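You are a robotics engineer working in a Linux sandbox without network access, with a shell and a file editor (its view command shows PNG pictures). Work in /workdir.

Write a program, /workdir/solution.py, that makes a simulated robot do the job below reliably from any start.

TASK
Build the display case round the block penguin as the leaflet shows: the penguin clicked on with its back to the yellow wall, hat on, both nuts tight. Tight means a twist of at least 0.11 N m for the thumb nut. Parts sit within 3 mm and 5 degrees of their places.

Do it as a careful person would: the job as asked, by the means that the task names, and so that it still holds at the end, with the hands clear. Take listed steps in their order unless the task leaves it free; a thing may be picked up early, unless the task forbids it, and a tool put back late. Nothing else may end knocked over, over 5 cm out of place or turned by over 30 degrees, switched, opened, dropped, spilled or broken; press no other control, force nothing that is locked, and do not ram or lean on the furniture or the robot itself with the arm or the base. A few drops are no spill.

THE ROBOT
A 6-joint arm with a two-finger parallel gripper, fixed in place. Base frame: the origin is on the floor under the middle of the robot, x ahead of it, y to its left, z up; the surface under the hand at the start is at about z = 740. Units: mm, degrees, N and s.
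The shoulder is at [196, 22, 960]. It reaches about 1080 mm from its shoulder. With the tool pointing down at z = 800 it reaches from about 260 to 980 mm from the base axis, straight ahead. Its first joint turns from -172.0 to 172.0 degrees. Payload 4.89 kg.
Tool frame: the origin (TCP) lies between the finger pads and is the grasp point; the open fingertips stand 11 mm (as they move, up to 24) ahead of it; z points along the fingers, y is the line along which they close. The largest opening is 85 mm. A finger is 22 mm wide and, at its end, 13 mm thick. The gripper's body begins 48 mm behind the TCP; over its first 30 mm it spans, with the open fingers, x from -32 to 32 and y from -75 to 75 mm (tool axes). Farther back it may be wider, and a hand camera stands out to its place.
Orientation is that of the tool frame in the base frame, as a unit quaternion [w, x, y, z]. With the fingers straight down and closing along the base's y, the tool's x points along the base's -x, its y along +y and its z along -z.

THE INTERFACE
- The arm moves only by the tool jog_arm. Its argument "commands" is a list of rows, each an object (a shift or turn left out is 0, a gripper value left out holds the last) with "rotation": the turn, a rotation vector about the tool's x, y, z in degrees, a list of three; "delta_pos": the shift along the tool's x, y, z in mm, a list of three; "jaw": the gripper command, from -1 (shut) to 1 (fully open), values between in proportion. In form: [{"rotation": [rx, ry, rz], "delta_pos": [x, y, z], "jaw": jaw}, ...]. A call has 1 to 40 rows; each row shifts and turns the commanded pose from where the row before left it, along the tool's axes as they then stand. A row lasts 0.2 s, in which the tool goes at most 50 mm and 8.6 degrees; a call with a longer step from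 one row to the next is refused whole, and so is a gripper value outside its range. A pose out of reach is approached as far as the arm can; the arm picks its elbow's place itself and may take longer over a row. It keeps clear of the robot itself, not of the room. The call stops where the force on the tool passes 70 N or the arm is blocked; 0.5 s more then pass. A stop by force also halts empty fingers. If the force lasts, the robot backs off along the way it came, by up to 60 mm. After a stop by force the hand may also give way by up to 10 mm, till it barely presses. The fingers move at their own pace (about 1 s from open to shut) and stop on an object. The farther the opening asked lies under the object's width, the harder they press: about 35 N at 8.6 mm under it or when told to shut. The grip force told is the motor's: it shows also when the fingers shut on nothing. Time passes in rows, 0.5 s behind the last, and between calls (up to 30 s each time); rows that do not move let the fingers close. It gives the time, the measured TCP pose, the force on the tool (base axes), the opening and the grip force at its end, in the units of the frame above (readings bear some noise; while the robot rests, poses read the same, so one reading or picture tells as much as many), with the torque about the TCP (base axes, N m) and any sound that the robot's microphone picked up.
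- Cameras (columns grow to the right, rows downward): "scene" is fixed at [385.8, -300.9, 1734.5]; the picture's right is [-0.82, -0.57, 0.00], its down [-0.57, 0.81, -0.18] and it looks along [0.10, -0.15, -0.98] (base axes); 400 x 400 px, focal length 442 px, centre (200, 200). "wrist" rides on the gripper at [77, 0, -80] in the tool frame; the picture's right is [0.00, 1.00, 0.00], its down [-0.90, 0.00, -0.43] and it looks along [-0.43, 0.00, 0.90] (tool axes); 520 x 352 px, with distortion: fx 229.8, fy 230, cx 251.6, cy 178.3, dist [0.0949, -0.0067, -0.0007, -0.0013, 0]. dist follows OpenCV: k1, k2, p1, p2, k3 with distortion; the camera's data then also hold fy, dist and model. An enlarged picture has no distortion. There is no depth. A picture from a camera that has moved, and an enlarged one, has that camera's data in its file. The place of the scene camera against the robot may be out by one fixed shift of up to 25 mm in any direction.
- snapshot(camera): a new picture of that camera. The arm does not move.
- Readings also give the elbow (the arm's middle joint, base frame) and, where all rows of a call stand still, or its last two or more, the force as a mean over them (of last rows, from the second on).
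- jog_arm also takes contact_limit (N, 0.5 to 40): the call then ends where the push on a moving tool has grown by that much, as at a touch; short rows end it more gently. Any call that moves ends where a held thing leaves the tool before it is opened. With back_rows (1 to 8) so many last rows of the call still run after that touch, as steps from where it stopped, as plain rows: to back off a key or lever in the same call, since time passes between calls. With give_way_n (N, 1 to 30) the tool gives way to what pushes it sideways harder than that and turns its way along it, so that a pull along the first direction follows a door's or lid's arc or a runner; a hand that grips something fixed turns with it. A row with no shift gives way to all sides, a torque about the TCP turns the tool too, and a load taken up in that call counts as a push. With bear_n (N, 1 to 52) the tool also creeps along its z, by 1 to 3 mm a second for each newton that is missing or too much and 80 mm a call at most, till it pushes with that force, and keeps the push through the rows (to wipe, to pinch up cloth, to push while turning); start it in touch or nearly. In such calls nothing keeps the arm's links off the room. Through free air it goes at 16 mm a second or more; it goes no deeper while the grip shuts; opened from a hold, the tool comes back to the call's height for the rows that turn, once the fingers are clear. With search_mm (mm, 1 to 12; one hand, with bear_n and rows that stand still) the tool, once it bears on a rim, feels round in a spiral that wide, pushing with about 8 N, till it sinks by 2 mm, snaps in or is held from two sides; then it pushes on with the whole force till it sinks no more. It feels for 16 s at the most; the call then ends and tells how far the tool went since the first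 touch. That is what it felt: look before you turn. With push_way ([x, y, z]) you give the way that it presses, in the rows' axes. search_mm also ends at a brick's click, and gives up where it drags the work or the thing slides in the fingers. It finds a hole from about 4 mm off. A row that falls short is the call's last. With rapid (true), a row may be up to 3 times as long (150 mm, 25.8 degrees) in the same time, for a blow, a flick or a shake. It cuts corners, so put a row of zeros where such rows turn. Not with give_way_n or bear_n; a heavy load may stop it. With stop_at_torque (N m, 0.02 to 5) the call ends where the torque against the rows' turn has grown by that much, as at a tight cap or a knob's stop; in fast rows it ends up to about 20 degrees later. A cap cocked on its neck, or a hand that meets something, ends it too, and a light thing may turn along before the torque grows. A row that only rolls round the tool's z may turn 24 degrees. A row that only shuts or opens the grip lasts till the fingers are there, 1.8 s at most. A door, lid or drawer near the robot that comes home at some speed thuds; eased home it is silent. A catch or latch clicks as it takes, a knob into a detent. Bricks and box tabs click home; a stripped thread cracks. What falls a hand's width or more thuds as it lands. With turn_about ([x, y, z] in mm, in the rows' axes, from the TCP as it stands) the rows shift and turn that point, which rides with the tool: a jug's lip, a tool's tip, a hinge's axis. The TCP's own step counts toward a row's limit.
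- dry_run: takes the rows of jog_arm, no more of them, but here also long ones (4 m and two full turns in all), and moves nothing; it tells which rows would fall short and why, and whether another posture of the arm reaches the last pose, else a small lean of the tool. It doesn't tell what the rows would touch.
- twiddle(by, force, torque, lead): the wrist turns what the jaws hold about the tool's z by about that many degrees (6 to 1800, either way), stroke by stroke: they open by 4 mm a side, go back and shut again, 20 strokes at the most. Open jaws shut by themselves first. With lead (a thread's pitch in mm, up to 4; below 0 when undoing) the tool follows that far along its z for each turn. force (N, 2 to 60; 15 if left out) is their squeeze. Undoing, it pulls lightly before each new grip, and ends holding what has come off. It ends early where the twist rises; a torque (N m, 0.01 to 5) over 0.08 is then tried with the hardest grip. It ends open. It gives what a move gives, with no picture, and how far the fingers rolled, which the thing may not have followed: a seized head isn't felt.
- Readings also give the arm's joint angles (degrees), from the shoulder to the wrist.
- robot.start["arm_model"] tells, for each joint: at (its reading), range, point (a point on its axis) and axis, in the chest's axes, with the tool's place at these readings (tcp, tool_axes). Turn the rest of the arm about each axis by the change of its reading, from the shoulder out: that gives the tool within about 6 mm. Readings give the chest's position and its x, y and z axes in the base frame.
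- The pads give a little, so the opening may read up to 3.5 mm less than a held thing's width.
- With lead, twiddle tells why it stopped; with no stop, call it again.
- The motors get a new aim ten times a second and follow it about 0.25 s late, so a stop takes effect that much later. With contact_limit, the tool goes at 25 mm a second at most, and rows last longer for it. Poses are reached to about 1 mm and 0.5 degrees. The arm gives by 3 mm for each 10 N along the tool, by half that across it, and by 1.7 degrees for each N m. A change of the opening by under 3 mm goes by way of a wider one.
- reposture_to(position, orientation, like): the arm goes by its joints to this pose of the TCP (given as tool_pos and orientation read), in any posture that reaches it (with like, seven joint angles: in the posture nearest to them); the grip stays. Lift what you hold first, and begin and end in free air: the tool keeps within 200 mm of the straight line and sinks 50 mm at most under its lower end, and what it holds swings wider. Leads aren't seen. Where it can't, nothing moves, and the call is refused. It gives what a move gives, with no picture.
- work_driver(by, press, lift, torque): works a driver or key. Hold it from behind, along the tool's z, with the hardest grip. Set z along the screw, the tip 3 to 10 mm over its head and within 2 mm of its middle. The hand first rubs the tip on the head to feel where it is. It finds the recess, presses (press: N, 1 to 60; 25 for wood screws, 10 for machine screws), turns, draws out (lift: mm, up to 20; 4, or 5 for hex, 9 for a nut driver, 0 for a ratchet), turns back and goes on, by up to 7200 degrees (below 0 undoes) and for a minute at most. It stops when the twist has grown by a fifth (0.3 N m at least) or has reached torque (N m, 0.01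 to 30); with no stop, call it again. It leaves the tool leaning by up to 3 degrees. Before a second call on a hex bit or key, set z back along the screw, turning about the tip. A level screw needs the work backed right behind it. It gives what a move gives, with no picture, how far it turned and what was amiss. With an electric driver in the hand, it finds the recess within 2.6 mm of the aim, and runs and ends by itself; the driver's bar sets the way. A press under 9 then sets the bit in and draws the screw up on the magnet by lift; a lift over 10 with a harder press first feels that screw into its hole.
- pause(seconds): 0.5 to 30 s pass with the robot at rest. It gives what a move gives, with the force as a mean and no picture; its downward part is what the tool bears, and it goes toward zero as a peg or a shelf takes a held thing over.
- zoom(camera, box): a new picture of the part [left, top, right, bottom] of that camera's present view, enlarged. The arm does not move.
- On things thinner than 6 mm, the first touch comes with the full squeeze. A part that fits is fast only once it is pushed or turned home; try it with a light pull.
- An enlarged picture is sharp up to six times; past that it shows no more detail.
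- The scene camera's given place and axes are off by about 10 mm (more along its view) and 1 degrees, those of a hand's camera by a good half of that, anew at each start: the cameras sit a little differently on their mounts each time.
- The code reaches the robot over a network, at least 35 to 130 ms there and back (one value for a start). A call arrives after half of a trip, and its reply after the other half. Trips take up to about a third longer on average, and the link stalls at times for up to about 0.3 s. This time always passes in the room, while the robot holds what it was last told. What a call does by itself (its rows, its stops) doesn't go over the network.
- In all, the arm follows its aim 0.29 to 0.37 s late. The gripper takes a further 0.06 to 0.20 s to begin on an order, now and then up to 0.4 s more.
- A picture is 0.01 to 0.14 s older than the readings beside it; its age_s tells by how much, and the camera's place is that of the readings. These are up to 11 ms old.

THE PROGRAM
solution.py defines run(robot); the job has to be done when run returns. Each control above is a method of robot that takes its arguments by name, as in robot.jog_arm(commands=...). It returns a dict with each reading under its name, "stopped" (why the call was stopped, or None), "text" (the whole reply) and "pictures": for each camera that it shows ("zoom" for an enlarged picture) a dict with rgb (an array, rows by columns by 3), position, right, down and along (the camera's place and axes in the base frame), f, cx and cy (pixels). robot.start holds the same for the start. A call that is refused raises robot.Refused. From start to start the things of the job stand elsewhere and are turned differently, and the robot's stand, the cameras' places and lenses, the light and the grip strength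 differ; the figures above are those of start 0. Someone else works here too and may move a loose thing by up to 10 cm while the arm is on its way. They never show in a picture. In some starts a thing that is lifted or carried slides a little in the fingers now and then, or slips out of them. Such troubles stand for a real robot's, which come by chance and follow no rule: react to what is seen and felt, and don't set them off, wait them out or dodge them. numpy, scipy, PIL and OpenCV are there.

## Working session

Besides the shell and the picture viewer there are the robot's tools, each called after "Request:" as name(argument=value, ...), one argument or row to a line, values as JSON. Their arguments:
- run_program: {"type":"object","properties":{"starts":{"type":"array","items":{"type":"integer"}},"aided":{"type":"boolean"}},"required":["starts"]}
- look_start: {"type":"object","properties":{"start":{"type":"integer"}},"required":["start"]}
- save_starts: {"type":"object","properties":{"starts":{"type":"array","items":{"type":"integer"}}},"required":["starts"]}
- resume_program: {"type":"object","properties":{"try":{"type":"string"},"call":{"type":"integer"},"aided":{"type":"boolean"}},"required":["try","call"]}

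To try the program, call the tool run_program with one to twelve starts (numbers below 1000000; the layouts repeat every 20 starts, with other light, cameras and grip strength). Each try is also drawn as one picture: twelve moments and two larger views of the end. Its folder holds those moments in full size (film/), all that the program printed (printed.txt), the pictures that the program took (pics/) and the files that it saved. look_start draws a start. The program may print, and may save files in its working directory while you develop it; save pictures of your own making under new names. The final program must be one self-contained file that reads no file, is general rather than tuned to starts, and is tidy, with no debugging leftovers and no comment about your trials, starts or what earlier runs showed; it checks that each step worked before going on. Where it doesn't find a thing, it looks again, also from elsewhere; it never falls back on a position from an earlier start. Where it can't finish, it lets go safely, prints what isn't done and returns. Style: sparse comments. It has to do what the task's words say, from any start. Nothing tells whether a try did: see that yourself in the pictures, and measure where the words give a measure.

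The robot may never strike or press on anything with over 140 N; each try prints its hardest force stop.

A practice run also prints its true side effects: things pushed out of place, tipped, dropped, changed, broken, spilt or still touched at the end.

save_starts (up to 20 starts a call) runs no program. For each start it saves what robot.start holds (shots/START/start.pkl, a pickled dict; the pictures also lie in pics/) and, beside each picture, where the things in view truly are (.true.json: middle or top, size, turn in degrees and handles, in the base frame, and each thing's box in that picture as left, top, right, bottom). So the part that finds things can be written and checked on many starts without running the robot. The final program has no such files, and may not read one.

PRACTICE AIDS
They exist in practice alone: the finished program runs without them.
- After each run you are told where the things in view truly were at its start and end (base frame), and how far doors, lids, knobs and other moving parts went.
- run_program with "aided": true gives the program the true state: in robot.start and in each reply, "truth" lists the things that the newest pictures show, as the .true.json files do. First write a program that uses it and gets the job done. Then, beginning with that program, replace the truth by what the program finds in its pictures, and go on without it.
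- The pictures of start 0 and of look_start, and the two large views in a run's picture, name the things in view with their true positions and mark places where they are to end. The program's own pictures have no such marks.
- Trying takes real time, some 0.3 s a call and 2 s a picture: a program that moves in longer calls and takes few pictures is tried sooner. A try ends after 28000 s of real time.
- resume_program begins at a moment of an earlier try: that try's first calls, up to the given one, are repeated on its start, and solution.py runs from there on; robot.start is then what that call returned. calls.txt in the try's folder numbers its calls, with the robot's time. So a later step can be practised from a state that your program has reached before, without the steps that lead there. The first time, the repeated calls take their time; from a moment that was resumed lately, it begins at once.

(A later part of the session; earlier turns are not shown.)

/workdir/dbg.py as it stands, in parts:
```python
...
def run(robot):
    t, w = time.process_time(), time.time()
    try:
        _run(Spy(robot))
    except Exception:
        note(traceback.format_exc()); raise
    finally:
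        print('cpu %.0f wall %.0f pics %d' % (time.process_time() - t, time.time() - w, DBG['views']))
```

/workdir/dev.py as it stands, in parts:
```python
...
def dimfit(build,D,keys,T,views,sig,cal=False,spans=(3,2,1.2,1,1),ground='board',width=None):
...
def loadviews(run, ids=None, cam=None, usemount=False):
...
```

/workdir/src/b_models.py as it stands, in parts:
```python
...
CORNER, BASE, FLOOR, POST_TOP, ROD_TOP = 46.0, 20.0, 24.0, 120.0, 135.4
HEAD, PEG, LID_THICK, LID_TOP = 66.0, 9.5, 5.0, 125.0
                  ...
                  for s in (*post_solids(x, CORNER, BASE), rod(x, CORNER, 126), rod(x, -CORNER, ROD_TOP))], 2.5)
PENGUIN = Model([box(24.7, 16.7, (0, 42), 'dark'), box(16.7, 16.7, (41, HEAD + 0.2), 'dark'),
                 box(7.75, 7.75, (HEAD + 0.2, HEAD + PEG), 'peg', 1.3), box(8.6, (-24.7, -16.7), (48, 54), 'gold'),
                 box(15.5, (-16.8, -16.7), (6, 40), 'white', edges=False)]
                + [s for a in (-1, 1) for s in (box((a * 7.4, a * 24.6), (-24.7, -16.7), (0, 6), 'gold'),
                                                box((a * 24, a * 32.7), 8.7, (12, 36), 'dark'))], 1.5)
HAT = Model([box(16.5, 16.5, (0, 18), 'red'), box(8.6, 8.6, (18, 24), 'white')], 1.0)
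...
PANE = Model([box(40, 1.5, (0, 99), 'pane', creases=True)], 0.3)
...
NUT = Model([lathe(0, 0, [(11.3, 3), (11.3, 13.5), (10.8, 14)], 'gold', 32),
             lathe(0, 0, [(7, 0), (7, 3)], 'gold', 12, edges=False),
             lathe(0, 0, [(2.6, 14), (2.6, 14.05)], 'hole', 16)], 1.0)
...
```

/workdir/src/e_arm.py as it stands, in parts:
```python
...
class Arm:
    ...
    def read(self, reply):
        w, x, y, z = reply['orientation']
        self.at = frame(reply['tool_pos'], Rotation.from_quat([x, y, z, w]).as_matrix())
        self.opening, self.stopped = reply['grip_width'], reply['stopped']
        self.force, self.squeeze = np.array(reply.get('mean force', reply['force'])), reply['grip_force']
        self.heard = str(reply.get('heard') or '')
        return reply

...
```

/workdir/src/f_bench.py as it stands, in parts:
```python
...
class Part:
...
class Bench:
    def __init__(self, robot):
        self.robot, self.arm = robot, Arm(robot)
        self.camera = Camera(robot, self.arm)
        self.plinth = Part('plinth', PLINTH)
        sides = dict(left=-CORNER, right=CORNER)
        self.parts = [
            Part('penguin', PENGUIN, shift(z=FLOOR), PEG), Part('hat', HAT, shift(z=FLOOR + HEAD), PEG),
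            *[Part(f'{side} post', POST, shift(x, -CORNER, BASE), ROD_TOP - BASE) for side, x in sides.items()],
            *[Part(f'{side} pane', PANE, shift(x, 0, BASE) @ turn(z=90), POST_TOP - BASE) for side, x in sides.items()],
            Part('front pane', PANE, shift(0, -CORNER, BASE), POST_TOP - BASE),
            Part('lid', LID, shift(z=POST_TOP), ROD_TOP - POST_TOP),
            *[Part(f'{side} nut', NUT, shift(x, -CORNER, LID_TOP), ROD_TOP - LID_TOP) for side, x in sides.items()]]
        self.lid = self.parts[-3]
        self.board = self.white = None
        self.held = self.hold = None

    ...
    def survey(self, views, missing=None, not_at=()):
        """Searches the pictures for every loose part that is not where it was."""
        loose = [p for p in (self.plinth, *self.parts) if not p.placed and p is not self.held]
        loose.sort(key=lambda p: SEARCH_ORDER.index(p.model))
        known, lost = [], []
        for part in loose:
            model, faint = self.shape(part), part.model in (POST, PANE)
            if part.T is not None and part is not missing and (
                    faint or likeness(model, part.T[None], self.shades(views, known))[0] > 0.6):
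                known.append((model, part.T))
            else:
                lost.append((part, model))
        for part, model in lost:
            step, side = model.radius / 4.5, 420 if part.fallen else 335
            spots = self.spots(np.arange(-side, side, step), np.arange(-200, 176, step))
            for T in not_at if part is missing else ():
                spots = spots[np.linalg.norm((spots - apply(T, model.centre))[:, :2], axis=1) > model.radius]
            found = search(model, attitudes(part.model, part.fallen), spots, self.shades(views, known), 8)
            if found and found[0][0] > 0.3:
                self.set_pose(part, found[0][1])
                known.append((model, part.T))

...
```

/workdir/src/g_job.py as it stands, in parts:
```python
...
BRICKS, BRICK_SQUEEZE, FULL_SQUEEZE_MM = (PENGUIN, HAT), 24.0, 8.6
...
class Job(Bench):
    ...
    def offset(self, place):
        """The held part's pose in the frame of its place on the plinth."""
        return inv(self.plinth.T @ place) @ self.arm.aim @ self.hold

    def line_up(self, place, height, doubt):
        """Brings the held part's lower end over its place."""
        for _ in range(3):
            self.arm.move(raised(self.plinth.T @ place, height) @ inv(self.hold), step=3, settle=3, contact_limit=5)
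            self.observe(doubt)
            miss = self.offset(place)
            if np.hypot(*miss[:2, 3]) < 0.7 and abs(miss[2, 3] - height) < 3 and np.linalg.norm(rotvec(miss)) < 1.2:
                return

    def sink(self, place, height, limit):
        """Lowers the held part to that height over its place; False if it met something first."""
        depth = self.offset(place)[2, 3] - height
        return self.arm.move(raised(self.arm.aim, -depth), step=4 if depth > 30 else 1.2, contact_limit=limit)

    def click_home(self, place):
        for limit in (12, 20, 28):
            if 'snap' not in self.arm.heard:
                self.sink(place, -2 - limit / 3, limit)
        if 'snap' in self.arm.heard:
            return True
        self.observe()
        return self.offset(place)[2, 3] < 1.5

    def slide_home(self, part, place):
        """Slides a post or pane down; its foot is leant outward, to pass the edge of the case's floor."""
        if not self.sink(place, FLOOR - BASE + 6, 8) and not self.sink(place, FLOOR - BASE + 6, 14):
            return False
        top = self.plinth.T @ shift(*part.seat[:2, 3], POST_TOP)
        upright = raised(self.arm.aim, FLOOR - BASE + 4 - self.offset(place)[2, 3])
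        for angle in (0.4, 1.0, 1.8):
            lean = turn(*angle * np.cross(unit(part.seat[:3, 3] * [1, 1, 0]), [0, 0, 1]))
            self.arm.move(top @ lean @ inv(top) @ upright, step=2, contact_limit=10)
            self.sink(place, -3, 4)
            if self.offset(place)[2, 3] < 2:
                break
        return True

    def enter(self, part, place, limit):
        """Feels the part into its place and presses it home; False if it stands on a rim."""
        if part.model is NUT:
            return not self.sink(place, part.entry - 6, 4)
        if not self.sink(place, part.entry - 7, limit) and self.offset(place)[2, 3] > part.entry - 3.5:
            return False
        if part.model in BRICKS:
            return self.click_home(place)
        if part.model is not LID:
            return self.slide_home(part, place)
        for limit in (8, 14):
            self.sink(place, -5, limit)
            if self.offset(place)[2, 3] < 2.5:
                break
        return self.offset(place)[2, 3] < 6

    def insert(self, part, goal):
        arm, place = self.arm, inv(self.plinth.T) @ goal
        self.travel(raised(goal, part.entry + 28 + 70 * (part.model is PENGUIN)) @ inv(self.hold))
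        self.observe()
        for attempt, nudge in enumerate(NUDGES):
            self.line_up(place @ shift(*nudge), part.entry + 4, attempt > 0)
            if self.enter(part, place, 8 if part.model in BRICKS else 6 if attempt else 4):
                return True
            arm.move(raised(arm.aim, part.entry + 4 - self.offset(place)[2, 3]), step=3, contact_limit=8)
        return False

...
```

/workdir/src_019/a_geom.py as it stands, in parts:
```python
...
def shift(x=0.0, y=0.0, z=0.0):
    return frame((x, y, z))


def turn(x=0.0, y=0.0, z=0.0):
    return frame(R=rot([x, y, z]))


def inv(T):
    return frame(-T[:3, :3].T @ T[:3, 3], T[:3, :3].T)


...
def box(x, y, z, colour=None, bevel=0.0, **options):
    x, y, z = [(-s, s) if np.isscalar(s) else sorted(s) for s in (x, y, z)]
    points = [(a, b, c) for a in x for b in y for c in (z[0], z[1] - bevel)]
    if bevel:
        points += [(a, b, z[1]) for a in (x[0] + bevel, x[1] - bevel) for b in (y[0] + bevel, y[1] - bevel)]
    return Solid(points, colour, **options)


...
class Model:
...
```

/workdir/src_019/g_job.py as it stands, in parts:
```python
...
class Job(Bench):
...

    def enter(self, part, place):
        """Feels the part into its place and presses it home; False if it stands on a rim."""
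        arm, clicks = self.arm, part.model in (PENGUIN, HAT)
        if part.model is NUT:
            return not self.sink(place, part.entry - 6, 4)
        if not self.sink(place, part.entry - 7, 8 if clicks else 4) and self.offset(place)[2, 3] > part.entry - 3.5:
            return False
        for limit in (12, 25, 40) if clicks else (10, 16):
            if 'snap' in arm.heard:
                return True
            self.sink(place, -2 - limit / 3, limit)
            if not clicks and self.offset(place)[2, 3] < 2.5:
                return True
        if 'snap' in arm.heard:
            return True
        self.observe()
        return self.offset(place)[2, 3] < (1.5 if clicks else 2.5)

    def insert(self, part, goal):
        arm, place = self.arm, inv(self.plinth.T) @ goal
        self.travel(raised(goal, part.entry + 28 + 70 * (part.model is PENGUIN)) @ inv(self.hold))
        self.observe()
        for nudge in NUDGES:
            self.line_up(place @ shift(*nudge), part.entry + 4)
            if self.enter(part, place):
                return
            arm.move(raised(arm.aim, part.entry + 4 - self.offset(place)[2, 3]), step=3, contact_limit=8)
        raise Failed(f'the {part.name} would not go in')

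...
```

View /workdir/v/a.png

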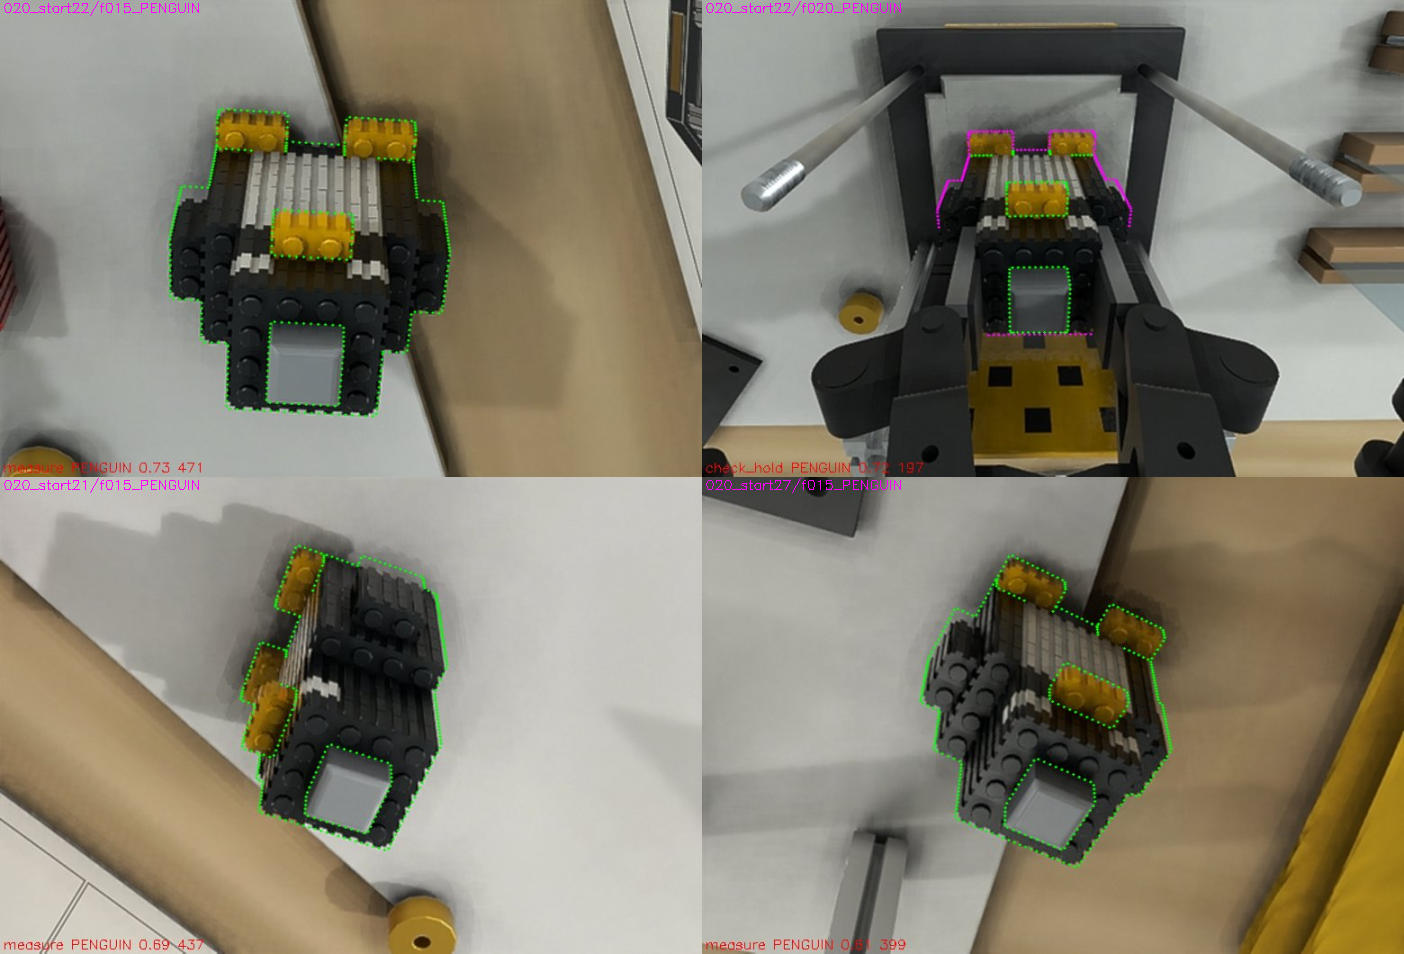

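```bash
cd /workdir && export OMP_NUM_THREADS=1 && cat > e13.py <<'EOF'
from dev import *
import re,os
def build(D):
    g=lambda k:D[k]
    return Model([box(g('bx'), g('by'), (0, g('bz')), 'dark'), box(g('hx'), g('by'), (41, g('hz')), 'dark'),
                 box(7.75, 7.75, (g('hz'), g('pz')), 'peg', 1.3), box(g('kx'), (-g('fy'), -g('by')), (g('k0'), g('k1')), 'gold'),
                 box(15.5, (-g('by')-.1, -g('by')), (6, 40), 'white', edges=False)]
                + [s for a in (-1, 1) for s in (box((a * g('f0'), a * g('f1')), (-g('fy'), -g('by')), (0, g('fz')), 'gold'),
                                                box((a * 24, a * g('wx')), g('wy'), (g('w0'), g('w1')), 'dark'))], 1.5)
D0=dict(bx=24.7,by=16.7,bz=42,hx=16.7,hz=66.2,pz=75.5,kx=8.6,fy=24.7,k0=48,k1=54,f0=7.4,f1=24.6,fz=6,wx=32.7,wy=8.7,w0=16,w1=36)
R=[]
for run in sorted(glob.glob('runs/01[89]*')+glob.glob('runs/020*')):
    L=open(run+'/log.txt').read()
    m=re.findall(r'measure PENGUIN v \[(\d+), (\d+)\] (\S+).*?at \[(.*?)\] yaw (\S+) tilt (\S+)',L)
    m=[x for x in m[:2] if float(x[2])>.55 and float(x[5])<1]
    if not m: continue
    m=m[-1];vs=loadviews(os.path.basename(run),[int(m[0]),int(m[1])],usemount=True)
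    T=shift(*map(float,m[3].split()))@turn(z=float(m[4]))
    import io,contextlib
    with contextlib.redirect_stdout(io.StringIO()):
        D,T=dimfit(build,D0,list(D0),T,vs,[1,1,0,0,0,1],spans=(2.5,1.5,1.2,1))
    R.append([D[k] for k in D0]);print(run[-11:],np.round(R[-1],1))
print(list(D0));print(np.median(R,0).round(1))
EOF
python3 e13.py
```

```text
018_start23 [23.8 16.5 42.8 15.6 66.7 75.7  8.2 23.9 46.9 53.6  7.8 24.4  6.7 32.6  7.6 17.7 36.9]
/019_start0 [23.8 16.4 43.4 16.3 67.2 76.3  8.2 23.7 46.7 53.9  8.4 24.   5.2 32.3  7.6 18.3 37.6]
019_start19 [24.7 15.9 43.1 16.7 67.2 76.4  8.9 23.4 47.2 53.2  7.1 24.7  5.2 32.6  7.9 19.3 37.4]
019_start20 [24.7 16.9 41.8 16.9 65.8 75.6  9.  24.1 47.1 54.2  7.1 24.6  6.2 32.7  7.9 17.9 36.2]
019_start21 [24.7 16.1 43.9 16.6 66.8 76.2  8.7 24.2 48.1 53.5  7.4 24.7  5.4 32.6  8.  17.9 38.2]
019_start22 [23.5 16.8 42.5 16.  66.7 76.1  8.2 24.  47.1 54.4  7.2 24.6  6.8 31.8  7.9 16.7 38. ]
019_start27 [23.9 16.1 42.9 16.4 67.7 76.6  8.2 23.9 47.3 52.9  8.  24.3  4.3 32.2  7.8 17.8 38.5]
020_start20 [24.9 15.8 42.5 16.4 66.5 75.8  9.1 23.9 47.9 52.3  7.1 25.   3.8 32.7  8.  18.1 37.1]
020_start21 [24.7 16.1 43.6 16.7 66.5 76.   8.7 24.3 47.9 53.2  7.2 24.8  5.  32.7  7.5 17.9 37.4]
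020_start22 [24.7 16.4 42.1 16.8 66.9 75.8  9.  24.  47.6 53.8  7.  24.7  5.8 32.6  8.6 20.  37. ]
020_start27 [23.6 16.5 43.2 16.2 66.8 75.8  8.9 24.4 47.9 53.4  7.4 24.9  4.8 32.3  7.7 16.6 37.1]
['bx', 'by', 'bz', 'hx', 'hz', 'pz', 'kx', 'fy', 'k0', 'k1', 'f0', 'f1', 'fz', 'wx', 'wy', 'w0', 'w1']
[24.7 16.4 42.9 16.4 66.8 76.   8.7 24.  47.3 53.5  7.2 24.7  5.2 32.6  7.9 17.9 37.4]
```

```bash
cd /workdir && python3 - <<'EOF'
import re
def sub(f,a,b):
    s=open(f).read(); assert s.count(a)==1,(f,a,s.count(a)); open(f,'w').write(s.replace(a,b))
sub('src/b_models.py','''PENGUIN = Model([box(24.7, 16.7, (0, 42), 'dark'), box(16.7, 16.7, (41, HEAD + 0.2), 'dark'),
                 box(7.75, 7.75, (HEAD + 0.2, HEAD + PEG), 'peg', 1.3), box(8.6, (-24.7, -16.7), (48, 54), 'gold'),
                 box(15.5, (-16.8, -16.7), (6, 40), 'white', edges=False)]
                + [s for a in (-1, 1) for s in (box((a * 7.4, a * 24.6), (-24.7, -16.7), (0, 6), 'gold'),
                                                box((a * 24, a * 32.7), 8.7, (12, 36), 'dark'))], 1.5)''',
'''PENGUIN = Model([box(24.6, 16.5, (0, 42.6), 'dark'), box(16.5, 16.5, (41, HEAD + 0.5), 'dark'),
                 box(7.75, 7.75, (HEAD + 0.5, 75.8), 'peg', 1.3), box(8.6, (-24.1, -16.5), (47.5, 53.6), 'gold'),
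                 box(15.5, (-16.6, -16.5), (6, 40), 'white', edges=False)]
                + [s for a in (-1, 1) for s in (box((a * 7.3, a * 24.6), (-24.1, -16.5), (0, 5.5), 'gold'),
                                                box((a * 24, a * 32.6), 8, (18, 37.2), 'dark'))], 1.5)''')
sub('src/f_bench.py',"shift(z=FLOOR), PEG), Part('hat', HAT, shift(z=FLOOR + HEAD), PEG),","shift(z=FLOOR + 1), PEG), Part('hat', HAT, shift(z=FLOOR + 1 + HEAD), PEG),")
sub('src/f_bench.py',"        known, lost = [], []\n","        known, lost = [(p.model, p.T) for p in self.parts if p.placed and p.model is PANE], []\n")
sub('src/g_job.py','''    def line_up(self''','''    def height(self, place):
        return (inv(self.plinth.T @ place) @ self.arm.at @ self.hold)[2, 3]

    def line_up(self''')
sub('src/g_job.py','''    def enter(self, part, place, limit):
        """Feels the part into its place and presses it home; False if it stands on a rim."""
        if part.model is NUT:
            return not self.sink(place, part.entry - 6, 4)
        if not self.sink(place, part.entry - 7, limit) and self.offset(place)[2, 3] > part.entry - 3.5:
            return False
''','''    def enter(self, part, place):
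        """Feels the part into its place and presses it home; False if it stands on a rim."""
        if part.model is NUT:
            return not self.sink(place, part.entry - 6, 4)
        for limit in (8, 16) if part.model in BRICKS else (4, 8):
            self.sink(place, part.entry - 7.5, limit)
            if self.height(place) < part.entry - 3.5:
                break
        else:
            return False
''')
sub('src/g_job.py',"if self.enter(part, place, 8 if part.model in BRICKS else 6 if attempt else 4):","if self.enter(part, place):")
s=open('src/g_job.py').read()
s=s.replace("return self.offset(place)[2, 3] < 1.5","return self.height(place) < 1")
s=s.replace("if self.offset(place)[2, 3] < 2:","if self.height(place) < 2:").replace("if self.offset(place)[2, 3] < 2.5:","if self.height(place) < 2.5:").replace("return self.offset(place)[2, 3] < 6","return self.height(place) < 6")
open('src/g_job.py','w').write(s)
EOF
sh mk.sh dbg.py
```

```text
(no output)
```

Request:
run_program(
  starts=[30,31,32,33,34,35],
  aided=true,
)

```text
start 30: the program ran to its end; ended at 704 s after 290 calls; force stops 0; side effects: none; picture: runs/022_start30/film.png
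truly, at the start (base frame, mm): case plinth middle [481.0, -509.0, 815.0], turned -135.0 degrees; corner post middle [315.0, -612.0, 798.0], turned -135.0 degrees; corner post middle [265.0, -661.0, 798.0], turned -135.0 degrees; acrylic pane middle [584.0, -330.0, 797.0], turned -135.0 degrees; acrylic pane middle [623.0, -369.0, 797.0], turned -135.0 degrees; acrylic pane middle [662.0, -408.0, 797.0], turned -135.0 degrees; case lid middle [383.0, -728.0, 761.0], turned -175.0 degrees; block penguin middle [535.0, -638.0, 786.0], turned -121.0 degrees; red bobble hat middle [742.0, -483.0, 760.0], turned -57.0 degrees; thumb nut middle [354.0, -531.0, 755.0], turned 19.0 degrees; thumb nut middle [629.0, -491.0, 755.0], turned -95.0 degrees; folded yellow t-shirt middle [152.0, -866.0, 771.0], turned -134.0 degrees; case work board middle [520.0, -548.0, 754.0], turned -135.0 degrees; folded yellow t-shirt middle [162.0, -870.0, 750.0], turned -136.0 degrees
truly, at the end (base frame, mm): case plinth middle [481.0, -509.0, 815.0], turned -135.0 degrees; corner post middle [315.0, -612.0, 798.0], turned -135.0 degrees; corner post middle [480.0, -443.0, 818.0], turned 45.0 degrees; acrylic pane middle [584.0, -330.0, 797.0], turned -135.0 degrees; acrylic pane middle [623.0, -369.0, 797.0], turned -135.0 degrees; acrylic pane middle [662.0, -408.0, 797.0], turned -135.0 degrees; case lid middle [383.0, -728.0, 761.0], turned -175.0 degrees; block penguin middle [478.0, -506.0, 811.0], turned -135.0 degrees; red bobble hat middle [481.0, -509.0, 851.0], turned -134.0 degrees; thumb nut middle [354.0, -531.0, 755.0], turned 19.0 degrees; thumb nut middle [629.0, -491.0, 755.0], turned -95.0 degrees; folded yellow t-shirt middle [152.0, -866.0, 771.0], turned -134.0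 degrees; folded yellow t-shirt middle [162.0, -870.0, 750.0], turned -136.0 degrees; case work board middle [520.0, -548.0, 754.0], turned -135.0 degrees; crumpled yellow t-shirt middle [354.0, -1044.0, 773.0]
left post: the left post is no longer where it was
right post: the right post was not found
Stopped: the right post could not be fitted. Not done: right post, left pane, right pane, front pane, lid, left nut, right nut
cpu 243 wall 900 pics 89

start 31: the program crashed; ended at 692 s after 315 calls; force stops 0; side effects: case nut1 is still touched; picture: runs/022_start31/film.png
truly, at the start (base frame, mm): case plinth middle [642.0, -348.0, 815.0], turned 130.0 degrees; corner post middle [395.0, -384.0, 798.0], turned -136.0 degrees; corner post middle [345.0, -432.0, 798.0], turned -136.0 degrees; acrylic pane middle [671.0, -108.0, 797.0], turned -136.0 degrees; acrylic pane middle [709.0, -148.0, 797.0], turned -136.0 degrees; acrylic pane middle [747.0, -187.0, 797.0], turned -136.0 degrees; case lid middle [410.0, -513.0, 761.0], turned 5.0 degrees; block penguin middle [469.0, -329.0, 786.0], turned -38.0 degrees; red bobble hat middle [567.0, -482.0, 760.0], turned 122.0 degrees; thumb nut middle [516.0, -206.0, 755.0], turned 133.0 degrees; thumb nut middle [649.0, -84.0, 755.0], turned -125.0 degrees; folded yellow t-shirt middle [223.0, -654.0, 771.0], turned -134.0 degrees; folded yellow t-shirt middle [233.0, -658.0, 750.0], turned -136.0 degrees; crumpled yellow t-shirt middle [425.0, -832.0, 773.0]
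truly, at the end (base frame, mm): case plinth middle [642.0, -348.0, 815.0], turned 130.0 degrees; corner post middle [708.0, -353.0, 818.0], turned -55.0 degrees; corner post middle [647.0, -283.0, 818.0], turned -46.0 degrees; acrylic pane middle [612.0, -313.0, 817.0], turned 41.0 degrees; case lid middle [642.0, -349.0, 881.0], turned -50.0 degrees; thumb nut middle [708.0, -353.0, 919.0], turned 48.0 degrees; thumb nut middle [649.0, -85.0, 755.0], turned -125.0 degrees; case work board middle [602.0, -325.0, 754.0], turned -136.0 degrees; case leaflet middle [830.0, -553.0, 873.0], turned -125.0 degrees
cpu 145 wall 911 pics 87
Traceback (most recent call last):
  File "solution.py", line 1536, in run
    _run(Spy(robot))
    ~~~~^^^^^^^^^^^^
  File "solution.py", line 1428, in run
    job.assemble(part)
    ~~~~~~~~~~~~^^^^^^
  File "solution.py", line 1403, in assemble
    if put is None or not self.insert(part, put.what):
                          ~~~~~~~~~~~^^^^^^^^^^^^^^^^
  File "solution.py", line 1484, in outer
    try: r = inner(self, *a, **k)
             ~~~~~^^^^^^^^^^^^^^^
  File "solution.py", line 1329, in insert
    self.observe()
    ~~~~~~~~~~~~^^
  File "solution.py", line 1260, in observe
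    self.track_plinth([view])
    ~~~~~~~~~~~~~~~~~^^^^^^^^
  File "solution.py", line 993, in track_plinth
    fit = fit_edges(self.case(), plinth.T, views, [0.7, 0.7, 0, 0, 0, 0.5], 1.5, others=others)
  File "solution.py", line 1466, in fit_edges
    if DBG.get('group') is None: _report('fit', model, T, f, views, others, ground)
                                 ~~~~~~~^^^^^^^^^^^^^^^^^^^^^^^^^^^^^^^^^^^^^^^^^^^
  File "solution.py", line 1461, in _report
    note('f%03d' % DBG['n'], tag, name, 'v', [v.id for v in views], '%.2f n%d' % (f.share, f.count), 'd', np.r_[D[:3, 3], rotvec(D)].round(1), 'at', f.T[:3, 3].round(1), 'yaw %.1f tilt %.1f' % (yaw_of(f.T), tilt_of(f.T)), _versus(model, f.T, views[-1].truth))
                                                                                                                                                                                                                              ~~~~~~~^^^^^^^^^^^^^^^^^^^^^^^^^^^^^
  File "solution.py", line 1451, in _versus
    return 'ERR %s low %.1f yaw %.0f tilt %s' % ((c - t['centre']).round(1), C[:, 2].min() - t['foot_top_z'][0], wrap(yaw_of(T) - t['yaw'], SYMMETRY[model]), t['tilt'])
                                                                                                                                            ~~~~~~~~^^^^^^^
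KeyError: <<run_path>.Model object at 0x7fc115dcee00>

start 32: the program crashed; ended at 742 s after 323 calls; force stops 0; side effects: case nut2 is still touched; picture: runs/022_start32/film.png
truly, at the start (base frame, mm): case plinth middle [557.0, -423.0, 815.0], turned 43.0 degrees; corner post middle [391.0, -546.0, 798.0], turned -135.0 degrees; corner post middle [342.0, -595.0, 798.0], turned -135.0 degrees; acrylic pane middle [659.0, -262.0, 797.0], turned -135.0 degrees; acrylic pane middle [698.0, -300.0, 797.0], turned -135.0 degrees; acrylic pane middle [737.0, -339.0, 797.0], turned -135.0 degrees; case lid middle [643.0, -568.0, 761.0], turned 64.0 degrees; block penguin middle [293.0, -536.0, 782.0], turned -143.0 degrees; red bobble hat middle [721.0, -203.0, 760.0], turned 8.0 degrees; thumb nut middle [711.0, -423.0, 755.0], turned -78.0 degrees; thumb nut middle [778.0, -243.0, 755.0], turned -164.0 degrees; case work board middle [596.0, -480.0, 754.0], turned -135.0 degrees
truly, at the end (base frame, mm): case plinth middle [557.0, -423.0, 815.0], turned 43.0 degrees; corner post middle [555.0, -488.0, 818.0], turned -46.0 degrees; acrylic pane middle [523.0, -454.0, 817.0], turned -47.0 degrees; case lid middle [557.0, -423.0, 881.0], turned 44.0 degrees; thumb nut middle [711.0, -423.0, 755.0], turned -78.0 degrees; thumb nut middle [554.0, -489.0, 917.0], turned 141.0 degrees; case work board middle [596.0, -480.0, 754.0], turned -135.0 degrees; case leaflet middle [769.0, -743.0, 873.0], turned -142.0 degrees
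cpu 145 wall 975 pics 89
Traceback (most recent call last):
  File "solution.py", line 1536, in run
    _run(Spy(robot))
    ~~~~^^^^^^^^^^^^
  File "solution.py", line 1428, in run
    job.assemble(part)
    ~~~~~~~~~~~~^^^^^^
  File "solution.py", line 1403, in assemble
    if put is None or not self.insert(part, put.what):
                          ~~~~~~~~~~~^^^^^^^^^^^^^^^^
  File "solution.py", line 1484, in outer
    try: r = inner(self, *a, **k)
             ~~~~~^^^^^^^^^^^^^^^
  File "solution.py", line 1329, in insert
    self.observe()
    ~~~~~~~~~~~~^^
  File "solution.py", line 1260, in observe
    self.track_plinth([view])
    ~~~~~~~~~~~~~~~~~^^^^^^^^
  File "solution.py", line 993, in track_plinth
    fit = fit_edges(self.case(), plinth.T, views, [0.7, 0.7, 0, 0, 0, 0.5], 1.5, others=others)
  File "solution.py", line 1466, in fit_edges
    if DBG.get('group') is None: _report('fit', model, T, f, views, others, ground)
                                 ~~~~~~~^^^^^^^^^^^^^^^^^^^^^^^^^^^^^^^^^^^^^^^^^^^
  File "solution.py", line 1461, in _report
    note('f%03d' % DBG['n'], tag, name, 'v', [v.id for v in views], '%.2f n%d' % (f.share, f.count), 'd', np.r_[D[:3, 3], rotvec(D)].round(1), 'at', f.T[:3, 3].round(1), 'yaw %.1f tilt %.1f' % (yaw_of(f.T), tilt_of(f.T)), _versus(model, f.T, views[-1].truth))
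                                                                                                                                                                                                                              ~~~~~~~^^^^^^^^^^^^^^^^^^^^^^^^^^^^^
  File "solution.py", line 1451, in _versus
    return 'ERR %s low %.1f yaw %.0f tilt %s' % ((c - t['centre']).round(1), C[:, 2].min() - t['foot_top_z'][0], wrap(yaw_of(T) - t['yaw'], SYMMETRY[model]), t['tilt'])
                                                                                                                                            ~~~~~~~~^^^^^^^
KeyError: <<run_path>.Model object at 0x7fb730fe6e00>

start 33: the program ran to its end; ended at 613 s after 247 calls; force stops 0; side effects: none; picture: runs/022_start33/film.png
truly, at the start (base frame, mm): case plinth middle [584.0, -408.0, 815.0], turned -136.0 degrees; corner post middle [416.0, -507.0, 798.0], turned -136.0 degrees; corner post middle [365.0, -555.0, 798.0], turned -136.0 degrees; acrylic pane middle [692.0, -231.0, 797.0], turned -136.0 degrees; acrylic pane middle [730.0, -271.0, 797.0], turned -136.0 degrees; acrylic pane middle [768.0, -311.0, 797.0], turned -136.0 degrees; case lid middle [547.0, -641.0, 761.0], turned -151.0 degrees; block penguin middle [682.0, -567.0, 786.0], turned -86.0 degrees; red bobble hat middle [759.0, -181.0, 760.0], turned -43.0 degrees; thumb nut middle [712.0, -455.0, 755.0], turned -151.0 degrees; thumb nut middle [619.0, -238.0, 755.0], turned -88.0 degrees; case work board middle [622.0, -448.0, 754.0], turned -136.0 degrees
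truly, at the end (base frame, mm): case plinth middle [584.0, -408.0, 815.0], turned -136.0 degrees; corner post middle [457.0, -466.0, 798.0], turned -114.0 degrees; corner post middle [365.0, -555.0, 798.0], turned -136.0 degrees; acrylic pane middle [692.0, -232.0, 797.0], turned -136.0 degrees; acrylic pane middle [730.0, -271.0, 797.0], turned -136.0 degrees; acrylic pane middle [768.0, -311.0, 797.0], turned -136.0 degrees; case lid middle [547.0, -642.0, 761.0], turned -151.0 degrees; block penguin middle [581.0, -405.0, 811.0], turned -137.0 degrees; red bobble hat middle [584.0, -408.0, 851.0], turned 44.0 degrees; thumb nut middle [712.0, -455.0, 755.0], turned -151.0 degrees; thumb nut middle [619.0, -238.0, 755.0], turned -88.0 degrees; folded yellow t-shirt middle [258.0, -760.0, 771.0], turned -134.0 degrees; folded yellow t-shirt middle [268.0, -764.0, 750.0], turned -136.0 degrees; case work board middle [622.0, -448.0, 754.0], turned -136.0 degrees; crumpled yellow t-shirt middle [460.0, -938.0, 773.0]
left post: stopped in row 9: the held thing left the tool; the commanded pose is now the measured one
left post: the left post cannot be grasped
left post: the left post was not found
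Stopped: the left post could not be fitted. Not done: left post, right post, left pane, right pane, front pane, lid, left nut, right nut
cpu 223 wall 790 pics 76

start 34: the program crashed; ended at 797 s after 358 calls; force stops 0; side effects: case nut1 is still touched; picture: runs/022_start34/film.png
truly, at the start (base frame, mm): case plinth middle [474.0, -526.0, 815.0], turned 149.0 degrees; corner post middle [244.0, -470.0, 798.0], turned -135.0 degrees; corner post middle [194.0, -520.0, 798.0], turned -135.0 degrees; acrylic pane middle [514.0, -189.0, 797.0], turned -135.0 degrees; acrylic pane middle [553.0, -227.0, 797.0], turned -135.0 degrees; acrylic pane middle [591.0, -266.0, 797.0], turned -135.0 degrees; case lid middle [310.0, -657.0, 761.0], turned 155.0 degrees; block penguin middle [352.0, -308.0, 786.0], turned 144.0 degrees; red bobble hat middle [537.0, -354.0, 760.0], turned 131.0 degrees; thumb nut middle [294.0, -365.0, 755.0], turned 38.0 degrees; thumb nut middle [671.0, -378.0, 755.0], turned 62.0 degrees; case work board middle [449.0, -407.0, 754.0], turned -135.0 degrees; black two-by-four brick middle [848.0, 42.0, 746.0], turned -133.0 degrees
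truly, at the end (base frame, mm): case plinth middle [474.0, -525.0, 815.0], turned 149.0 degrees; corner post middle [538.0, -510.0, 818.0], turned -31.0 degrees; corner post middle [459.0, -462.0, 818.0], turned -31.0 degrees; acrylic pane middle [435.0, -502.0, 817.0], turned 59.0 degrees; acrylic pane middle [498.0, -486.0, 817.0], turned -32.0 degrees; case lid middle [474.0, -525.0, 881.0], turned 58.0 degrees; thumb nut middle [538.0, -509.0, 919.0], turned -38.0 degrees; thumb nut middle [671.0, -378.0, 755.0], turned 62.0 degrees; case leaflet middle [701.0, -605.0, 873.0], turned -129.0 degrees; case work board middle [449.0, -407.0, 754.0], turned -135.0 degrees
hat: stopped in row 11: the held thing left the tool; the commanded pose is now the measured one
lid: the lid is no longer where it was
cpu 177 wall 1061 pics 99
Traceback (most recent call last):
  File "solution.py", line 1536, in run
    _run(Spy(robot))
    ~~~~^^^^^^^^^^^^
  File "solution.py", line 1428, in run
    job.assemble(part)
    ~~~~~~~~~~~~^^^^^^
  File "solution.py", line 1403, in assemble
    if put is None or not self.insert(part, put.what):
                          ~~~~~~~~~~~^^^^^^^^^^^^^^^^
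  File "solution.py", line 1484, in outer
    try: r = inner(self, *a, **k)
             ~~~~~^^^^^^^^^^^^^^^
  File "solution.py", line 1329, in insert
    self.observe()
    ~~~~~~~~~~~~^^
  File "solution.py", line 1260, in observe
    self.track_plinth([view])
    ~~~~~~~~~~~~~~~~~^^^^^^^^
  File "solution.py", line 993, in track_plinth
    fit = fit_edges(self.case(), plinth.T, views, [0.7, 0.7, 0, 0, 0, 0.5], 1.5, others=others)
  File "solution.py", line 1466, in fit_edges
    if DBG.get('group') is None: _report('fit', model, T, f, views, others, ground)
                                 ~~~~~~~^^^^^^^^^^^^^^^^^^^^^^^^^^^^^^^^^^^^^^^^^^^
  File "solution.py", line 1461, in _report
    note('f%03d' % DBG['n'], tag, name, 'v', [v.id for v in views], '%.2f n%d' % (f.share, f.count), 'd', np.r_[D[:3, 3], rotvec(D)].round(1), 'at', f.T[:3, 3].round(1), 'yaw %.1f tilt %.1f' % (yaw_of(f.T), tilt_of(f.T)), _versus(model, f.T, views[-1].truth))
                                                                                                                                                                                                                              ~~~~~~~^^^^^^^^^^^^^^^^^^^^^^^^^^^^^
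  File "solution.py", line 1451, in _versus
    return 'ERR %s low %.1f yaw %.0f tilt %s' % ((c - t['centre']).round(1), C[:, 2].min() - t['foot_top_z'][0], wrap(yaw_of(T) - t['yaw'], SYMMETRY[model]), t['tilt'])
                                                                                                                                            ~~~~~~~~^^^^^^^
KeyError: <<run_path>.Model object at 0x7fa5c57e2e00>

start 35: the program crashed; ended at 699 s after 317 calls; force stops 0; side effects: case nut2 is still touched; picture: runs/022_start35/film.png
truly, at the start (base frame, mm): case plinth middle [420.0, -262.0, 815.0], turned -136.0 degrees; corner post middle [253.0, -363.0, 798.0], turned -136.0 degrees; corner post middle [202.0, -411.0, 798.0], turned -136.0 degrees; acrylic pane middle [525.0, -84.0, 797.0], turned -136.0 degrees; acrylic pane middle [564.0, -123.0, 797.0], turned -136.0 degrees; acrylic pane middle [602.0, -162.0, 797.0], turned -136.0 degrees; case lid middle [336.0, -531.0, 761.0], turned 49.0 degrees; block penguin middle [277.0, -313.0, 786.0], turned 141.0 degrees; red bobble hat middle [661.0, -332.0, 758.0], turned -54.0 degrees; thumb nut middle [625.0, -276.0, 755.0], turned -24.0 degrees; thumb nut middle [500.0, -157.0, 755.0], turned -45.0 degrees; case work board middle [458.0, -301.0, 754.0], turned -136.0 degrees
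truly, at the end (base frame, mm): case plinth middle [420.0, -262.0, 815.0], turned -136.0 degrees; corner post middle [420.0, -197.0, 818.0], turned -47.0 degrees; corner post middle [355.0, -261.0, 818.0], turned -47.0 degrees; acrylic pane middle [453.0, -229.0, 817.0], turned -45.0 degrees; acrylic pane middle [387.0, -294.0, 817.0], turned 135.0 degrees; acrylic pane middle [388.0, -229.0, 817.0], turned -135.0 degrees; case lid middle [420.0, -262.0, 881.0], turned -135.0 degrees; block penguin middle [417.0, -259.0, 811.0], turned -136.0 degrees; thumb nut middle [626.0, -276.0, 755.0], turned -24.0 degrees; thumb nut middle [420.0, -196.0, 919.0], turned 38.0 degrees; case work board middle [458.0, -301.0, 754.0], turned -136.0 degrees; case leaflet middle [692.0, -539.0, 873.0], turned -126.0 degrees
cpu 140 wall 932 pics 86
Traceback (most recent call last):
  File "solution.py", line 1536, in run
    _run(Spy(robot))
    ~~~~^^^^^^^^^^^^
  File "solution.py", line 1428, in run
    job.assemble(part)
    ~~~~~~~~~~~~^^^^^^
  File "solution.py", line 1403, in assemble
    if put is None or not self.insert(part, put.what):
                          ~~~~~~~~~~~^^^^^^^^^^^^^^^^
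  File "solution.py", line 1484, in outer
    try: r = inner(self, *a, **k)
             ~~~~~^^^^^^^^^^^^^^^
  File "solution.py", line 1329, in insert
    self.observe()
    ~~~~~~~~~~~~^^
  File "solution.py", line 1260, in observe
    self.track_plinth([view])
    ~~~~~~~~~~~~~~~~~^^^^^^^^
  File "solution.py", line 993, in track_plinth
    fit = fit_edges(self.case(), plinth.T, views, [0.7, 0.7, 0, 0, 0, 0.5], 1.5, others=others)
  File "solution.py", line 1466, in fit_edges
    if DBG.get('group') is None: _report('fit', model, T, f, views, others, ground)
                                 ~~~~~~~^^^^^^^^^^^^^^^^^^^^^^^^^^^^^^^^^^^^^^^^^^^
  File "solution.py", line 1461, in _report
    note('f%03d' % DBG['n'], tag, name, 'v', [v.id for v in views], '%.2f n%d' % (f.share, f.count), 'd', np.r_[D[:3, 3], rotvec(D)].round(1), 'at', f.T[:3, 3].round(1), 'yaw %.1f tilt %.1f' % (yaw_of(f.T), tilt_of(f.T)), _versus(model, f.T, views[-1].truth))
                                                                                                                                                                                                                              ~~~~~~~^^^^^^^^^^^^^^^^^^^^^^^^^^^^^
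  File "solution.py", line 1451, in _versus
    return 'ERR %s low %.1f yaw %.0f tilt %s' % ((c - t['centre']).round(1), C[:, 2].min() - t['foot_top_z'][0], wrap(yaw_of(T) - t['yaw'], SYMMETRY[model]), t['tilt'])
                                                                                                                                            ~~~~~~~~^^^^^^^
KeyError: <<run_path>.Model object at 0x7fbd437e6e00>
```

```bash
cd /workdir && sed -i 's/wrap(yaw_of(T) - t\[.yaw.\], SYMMETRY\[model\])/wrap(yaw_of(T) - t["yaw"], SYMMETRY.get(model, 360))/; s/note(traceback.format_exc()); raise/note(traceback.format_exc()); print("CRASH", traceback.format_exc().splitlines()[-1])/' dbg.py && sed -i "s/if not m: row+='\\\\n'+l;continue/if not m: continue/" sm.py && python3 sm.py 022 | cut -c1-600
```

```text
== 022_start30 ['camera p=[-3.34 12.75  6.05] r=[-0.17 -0.06 -0.08] True']
 SURVEY[12] SURVEY[33]
 [33] penguin: m70 m68 P73 P65 h68 h70 h74 h75 (L12 snap) I86
 [67] hat: m58 m61 P55 P65 h83 h79 h78 (L12 snap) I78
 [99] left post: m46!f040(-7.8 11.5 0.1 t0) m37!f041(5.9 8.2 0.0 t0) SURVEY[114] EXAMINE[114] m16!f042(-2.7 149.0 -11.6 t3) m58!f043(-55.3 152.2 -11.6 t36) P19!f044(-55.8 153.1 -11.6 t36) **[124] pick the left post is no longer where it was** RECOVER[124] EXAMINE[125] m33!f045(-56.0 154.5 -11.7 t37) m35!f046(-62.6 190.3 -5.5 t20) SURVEY[140] EXAMINE[140] m13!f047(76.3 220.4 -8.0 t0) m28!f048(22.0 205.7 -3.7 t41) SURVEY[155] EXAMINE[155] m10!f049(-52.5 103.0 -8.0 t0) m31!f050(-75.5 126.3 -8.7 t27) SURVEY[171] EXAMINE[171] m23!f051(26.1 15.0 -41.1 t90) m82!f052(0.2 0.8 -8.0 t0) P75!f053(0.0 1.0 
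 [190] plinth: pl55<2 -2 -0 0 -0 -3> pl79<-0 0 0 -0 -0 -90> h95 h96 (L4) I91
 [214] right post: m13!f066(-56.7 -41.2 -0.1 t0) m21!f067(-46.2 -57.0 0.0 t0) SURVEY[229] EXAMINE[229] m15!f068(-75.9 59.8 -28.0 t0) m32!f069(-71.5 87.4 -23.0 t11) SURVEY[244] EXAMINE[244] m10!f070(-100.3 50.5 -8.0 t0) m27!f071(-116.3 86.0 -9.3 t26) SURVEY[260] EXAMINE[260] m27!f072(-12.9 -30.6 -49.2 t90) m29!f073(-14.4 -33.8 -49.2 t90) SURVEY[275] EXAMINE[275] m10!f074(-156.6 -5.8 -8.0 t0) m22!f075(-215.8 -15.5 -4.1 t18) SURVEY[290] RECOVER[290]
== 022_start31 ['camera p=[-1.52  1.74  6.62] r=[-0.31 -0.3   0.04] True']
 SURVEY[12] SURVEY[33]
 [33] penguin: m72 m71 P74 P88 h93 h87 h84 (L12 snap) I86
 [65] hat: m60 m60 P55 P69 h76 h80 (L12 snap) I79
 [95] left post: m86 P97 P99 h99 h98 (L4) I87
 [127] right post: m93 P98 P98 h97 h96 (L4) I91
 [159] left pane: m95 P90 P95 h91 h94 h93 (L4) I91
 [193] right pane: m90 P89 P99 h97 h99 h92 (L4) I90
 [227] front pane: m94 P100 P98 h89<-4 -0 -2 -0 3 0>!f079(-0.8 0.9 -2.0 t3) h96<4 0 3 0 -3 0> h95 h98 (L4) I88
 [263] lid: m76 m76 P93 P89 h88 h90 h88 h91 (L8) I92
 [297] left nut: m81 P87 P88 h93
== 022_start32 ['camera p=[ 1.3  -1.08 -3.62] r=[-0.45  0.32 -0.47] True']
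 SURVEY[12] SURVEY[33]
 [33] penguin: m28!f014(-12.6 -2.3 -0.2 t-9) m70!f015(1.7 0.0 -0.1 t-0) P71 P91 h91 h96 h95 (L12 snap) I80
 [65] hat: m63!f026(1.6 0.6 -0.1 t0) m61!f027(1.6 0.6 -0.1 t0) {7.5 open 51 at [11. -0. 29.] lean 16} P72 P65!f029(1.4 1.0 0.2 t0) h76 h76 h84 h86 (L12 snap) I75
 [99] left post: m86 P96 P96 h87 h89 (L4) (L4) I89
 [133] right post: m91 P95 P96 h94 h93!f054(1.6 0.2 -1.0 t0) h95 (L4) (L4) I92
 [169] left pane: m81!f060(0.7 0.4 -2.9 t1) P70!f061(0.0 -0.1 -2.9 t1) P84!f062(-0.4 -0.4 -3.6 t0) h88!f063(2.1 -1.0 -3.3 t0) h87!f065(2.2 -1.2 -3.6 t0) h99!f067(2.1 -0.9 -3.6 t0) h96!f069(1.5 -0.6 -3.8 t0) I92
 [205] right pane: m96 P99 P93 h97 h92 h96 I90
 [239] front pane: m91 P99 P88 h95 h96 h91!f091(1.7 0.3 -0.1 t0) (L4) I100
 [273] lid: m95 P96 P92 h96 h93 h94 (L8) I97
 [305] left nut: m81 P82 P87 h92
== 022_start33 ['camera p=[-2.65 -1.56  2.05] r=[-0.06 -0.55  0.08] True']
 SURVEY[12] SURVEY[33]
 [33] penguin: m71 m70 P72 P79 h72<0 0 -7 0 -0 0> h79 (L12 - snap) I87
 [64] hat: m61 m60 P65 P69 h75 h78 (L12 snap) I77
 [94] left post: m87 P93 P95 ( stopped in row 9: the held thing left the tool; the commanded pose is now the measured one thud) **[110] insert stopped in row 9: the held thing left the tool; the commanded pose is now the measured one** RECOVER[110] SURVEY[119] EXAMINE[119] m45!f037(-15.8 -35.9 -45.0 t89) m48!f038(7.8 1.3 0.4 t0) SURVEY[134] EXAMINE[134] m11!f039(-95.1 52.1 -48.8 t90) m41!f040(-127.4 75.8 -48.9 t89) SURVEY[150] EXAMINE[150] m11!f041(-151.4 -13.4 -48.8 t90) m33!f042(-178.6 18.2 -47.8 t74) SURVEY[165] EXAMINE[165] m25!f043(171.8 61.2 0.3 t0) m52!f044(136.3 47.8 0.3 t0) **[171] pl
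== 022_start34 ['camera p=[-1.03  4.07  3.1 ] r=[-0.07 -0.38  1.08] True']
 SURVEY[12] SURVEY[33]
 [33] penguin: m73 m74 P70 P77 h71 h86 h86 (L12 - snap) I85
 [66] hat: m62 m61 P50!f028(2.0 0.6 -0.2 t0) P66 ( stopped in row 11: the held thing left the tool; the commanded pose is now the measured one thud) **[82] insert stopped in row 11: the held thing left the tool; the commanded pose is now the measured one** RECOVER[82] SURVEY[91] EXAMINE[91] m60 m59 P58 P63 h73 h76 h78 h76 (L12 snap) I75!f043(1.7 0.0 0.7 t1)
 [125] left post: m88 P97 P93 h87 h95 I88
 [157] right post: m89 P95 P94 h94 h96 h95 (L4) (L4) I92
 [193] left pane: m92 P100 P93 h91 h95 (L4) I83
 [225] right pane: m86 P99 P87 h97 h97 h94 h94 (L4) I99
 [261] front pane: m85 P97 P91 h86 h86 h87!f094(1.6 -0.1 0.3 t0) (L4) I96
 [295] lid: m86 P7!f098(0.9 -72.5 -0.1 t0) **[305] pick the lid is no longer where it was** RECOVER[305] EXAMINE[306] m8!f099(1.0 -68.4 0.1 t0) m78 P99 P90!f102(1.2 1.1 0.2 t0) h92 h91!f106(1.6 -0.7 0.3 t0) h92 h92 (L8) I90
 [340] left nut: m82 P92!f114(1.7 0.3 -0.3 t0) P88 h93
== 022_start35 ['camera p=[ 3.35  3.61 -1.62] r=[ 0.   -0.57  0.11] True']
 SURVEY[12] SURVEY[33]
 [33] penguin: m76 m75 P75 P73 h77 h81 h85 (L12 snap) I85
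 [65] hat: m49!f026(1.3 0.4 0.8 t-12) m67 {10.3 open 51 at [ 0.  8. 27.] lean 8} P61!f028(2.2 0.2 -0.5 t-0) P57 h74 h80 (L12 snap) I79
 [95] left post: m87 P96 P92 h95<0 -0 -4 0 -0 0> h96 h95 h96 (L4) I87
 [131] right post: m94 P98 P95 h79 h81 (L4) I95
 [163] left pane: m85!f058(0.4 0.6 -3.0 t0) P71!f059(-0.1 0.1 -3.0 t0) P87!f060(0.1 -0.2 -3.4 t-0) h88!f061(0.9 -0.8 -3.5 t0) h82!f063(1.2 -0.2 -3.8 t0) h96<-0 0 2 0 0 -0> (L4) I99
 [197] right pane: m96 P99 P85 h89<0 0 -5 0 -0 -0> h88 h93 (L4) (L4) (L4) I98
 [235] front pane: m94 P93 P90 h87<-0 -0 -14 0 0 -0>!f083(0.3 -0.3 -7.3 t0) h91<0 -0 6 0 -0 -0> h92 (L4) I98
 [269] lid: m95 P95 P95 h83 h90 (L8) I88
 [299] left nut: m76 m75 P91 P83 h91!f104(1.5 -0.7 -0.1 t-1)
```

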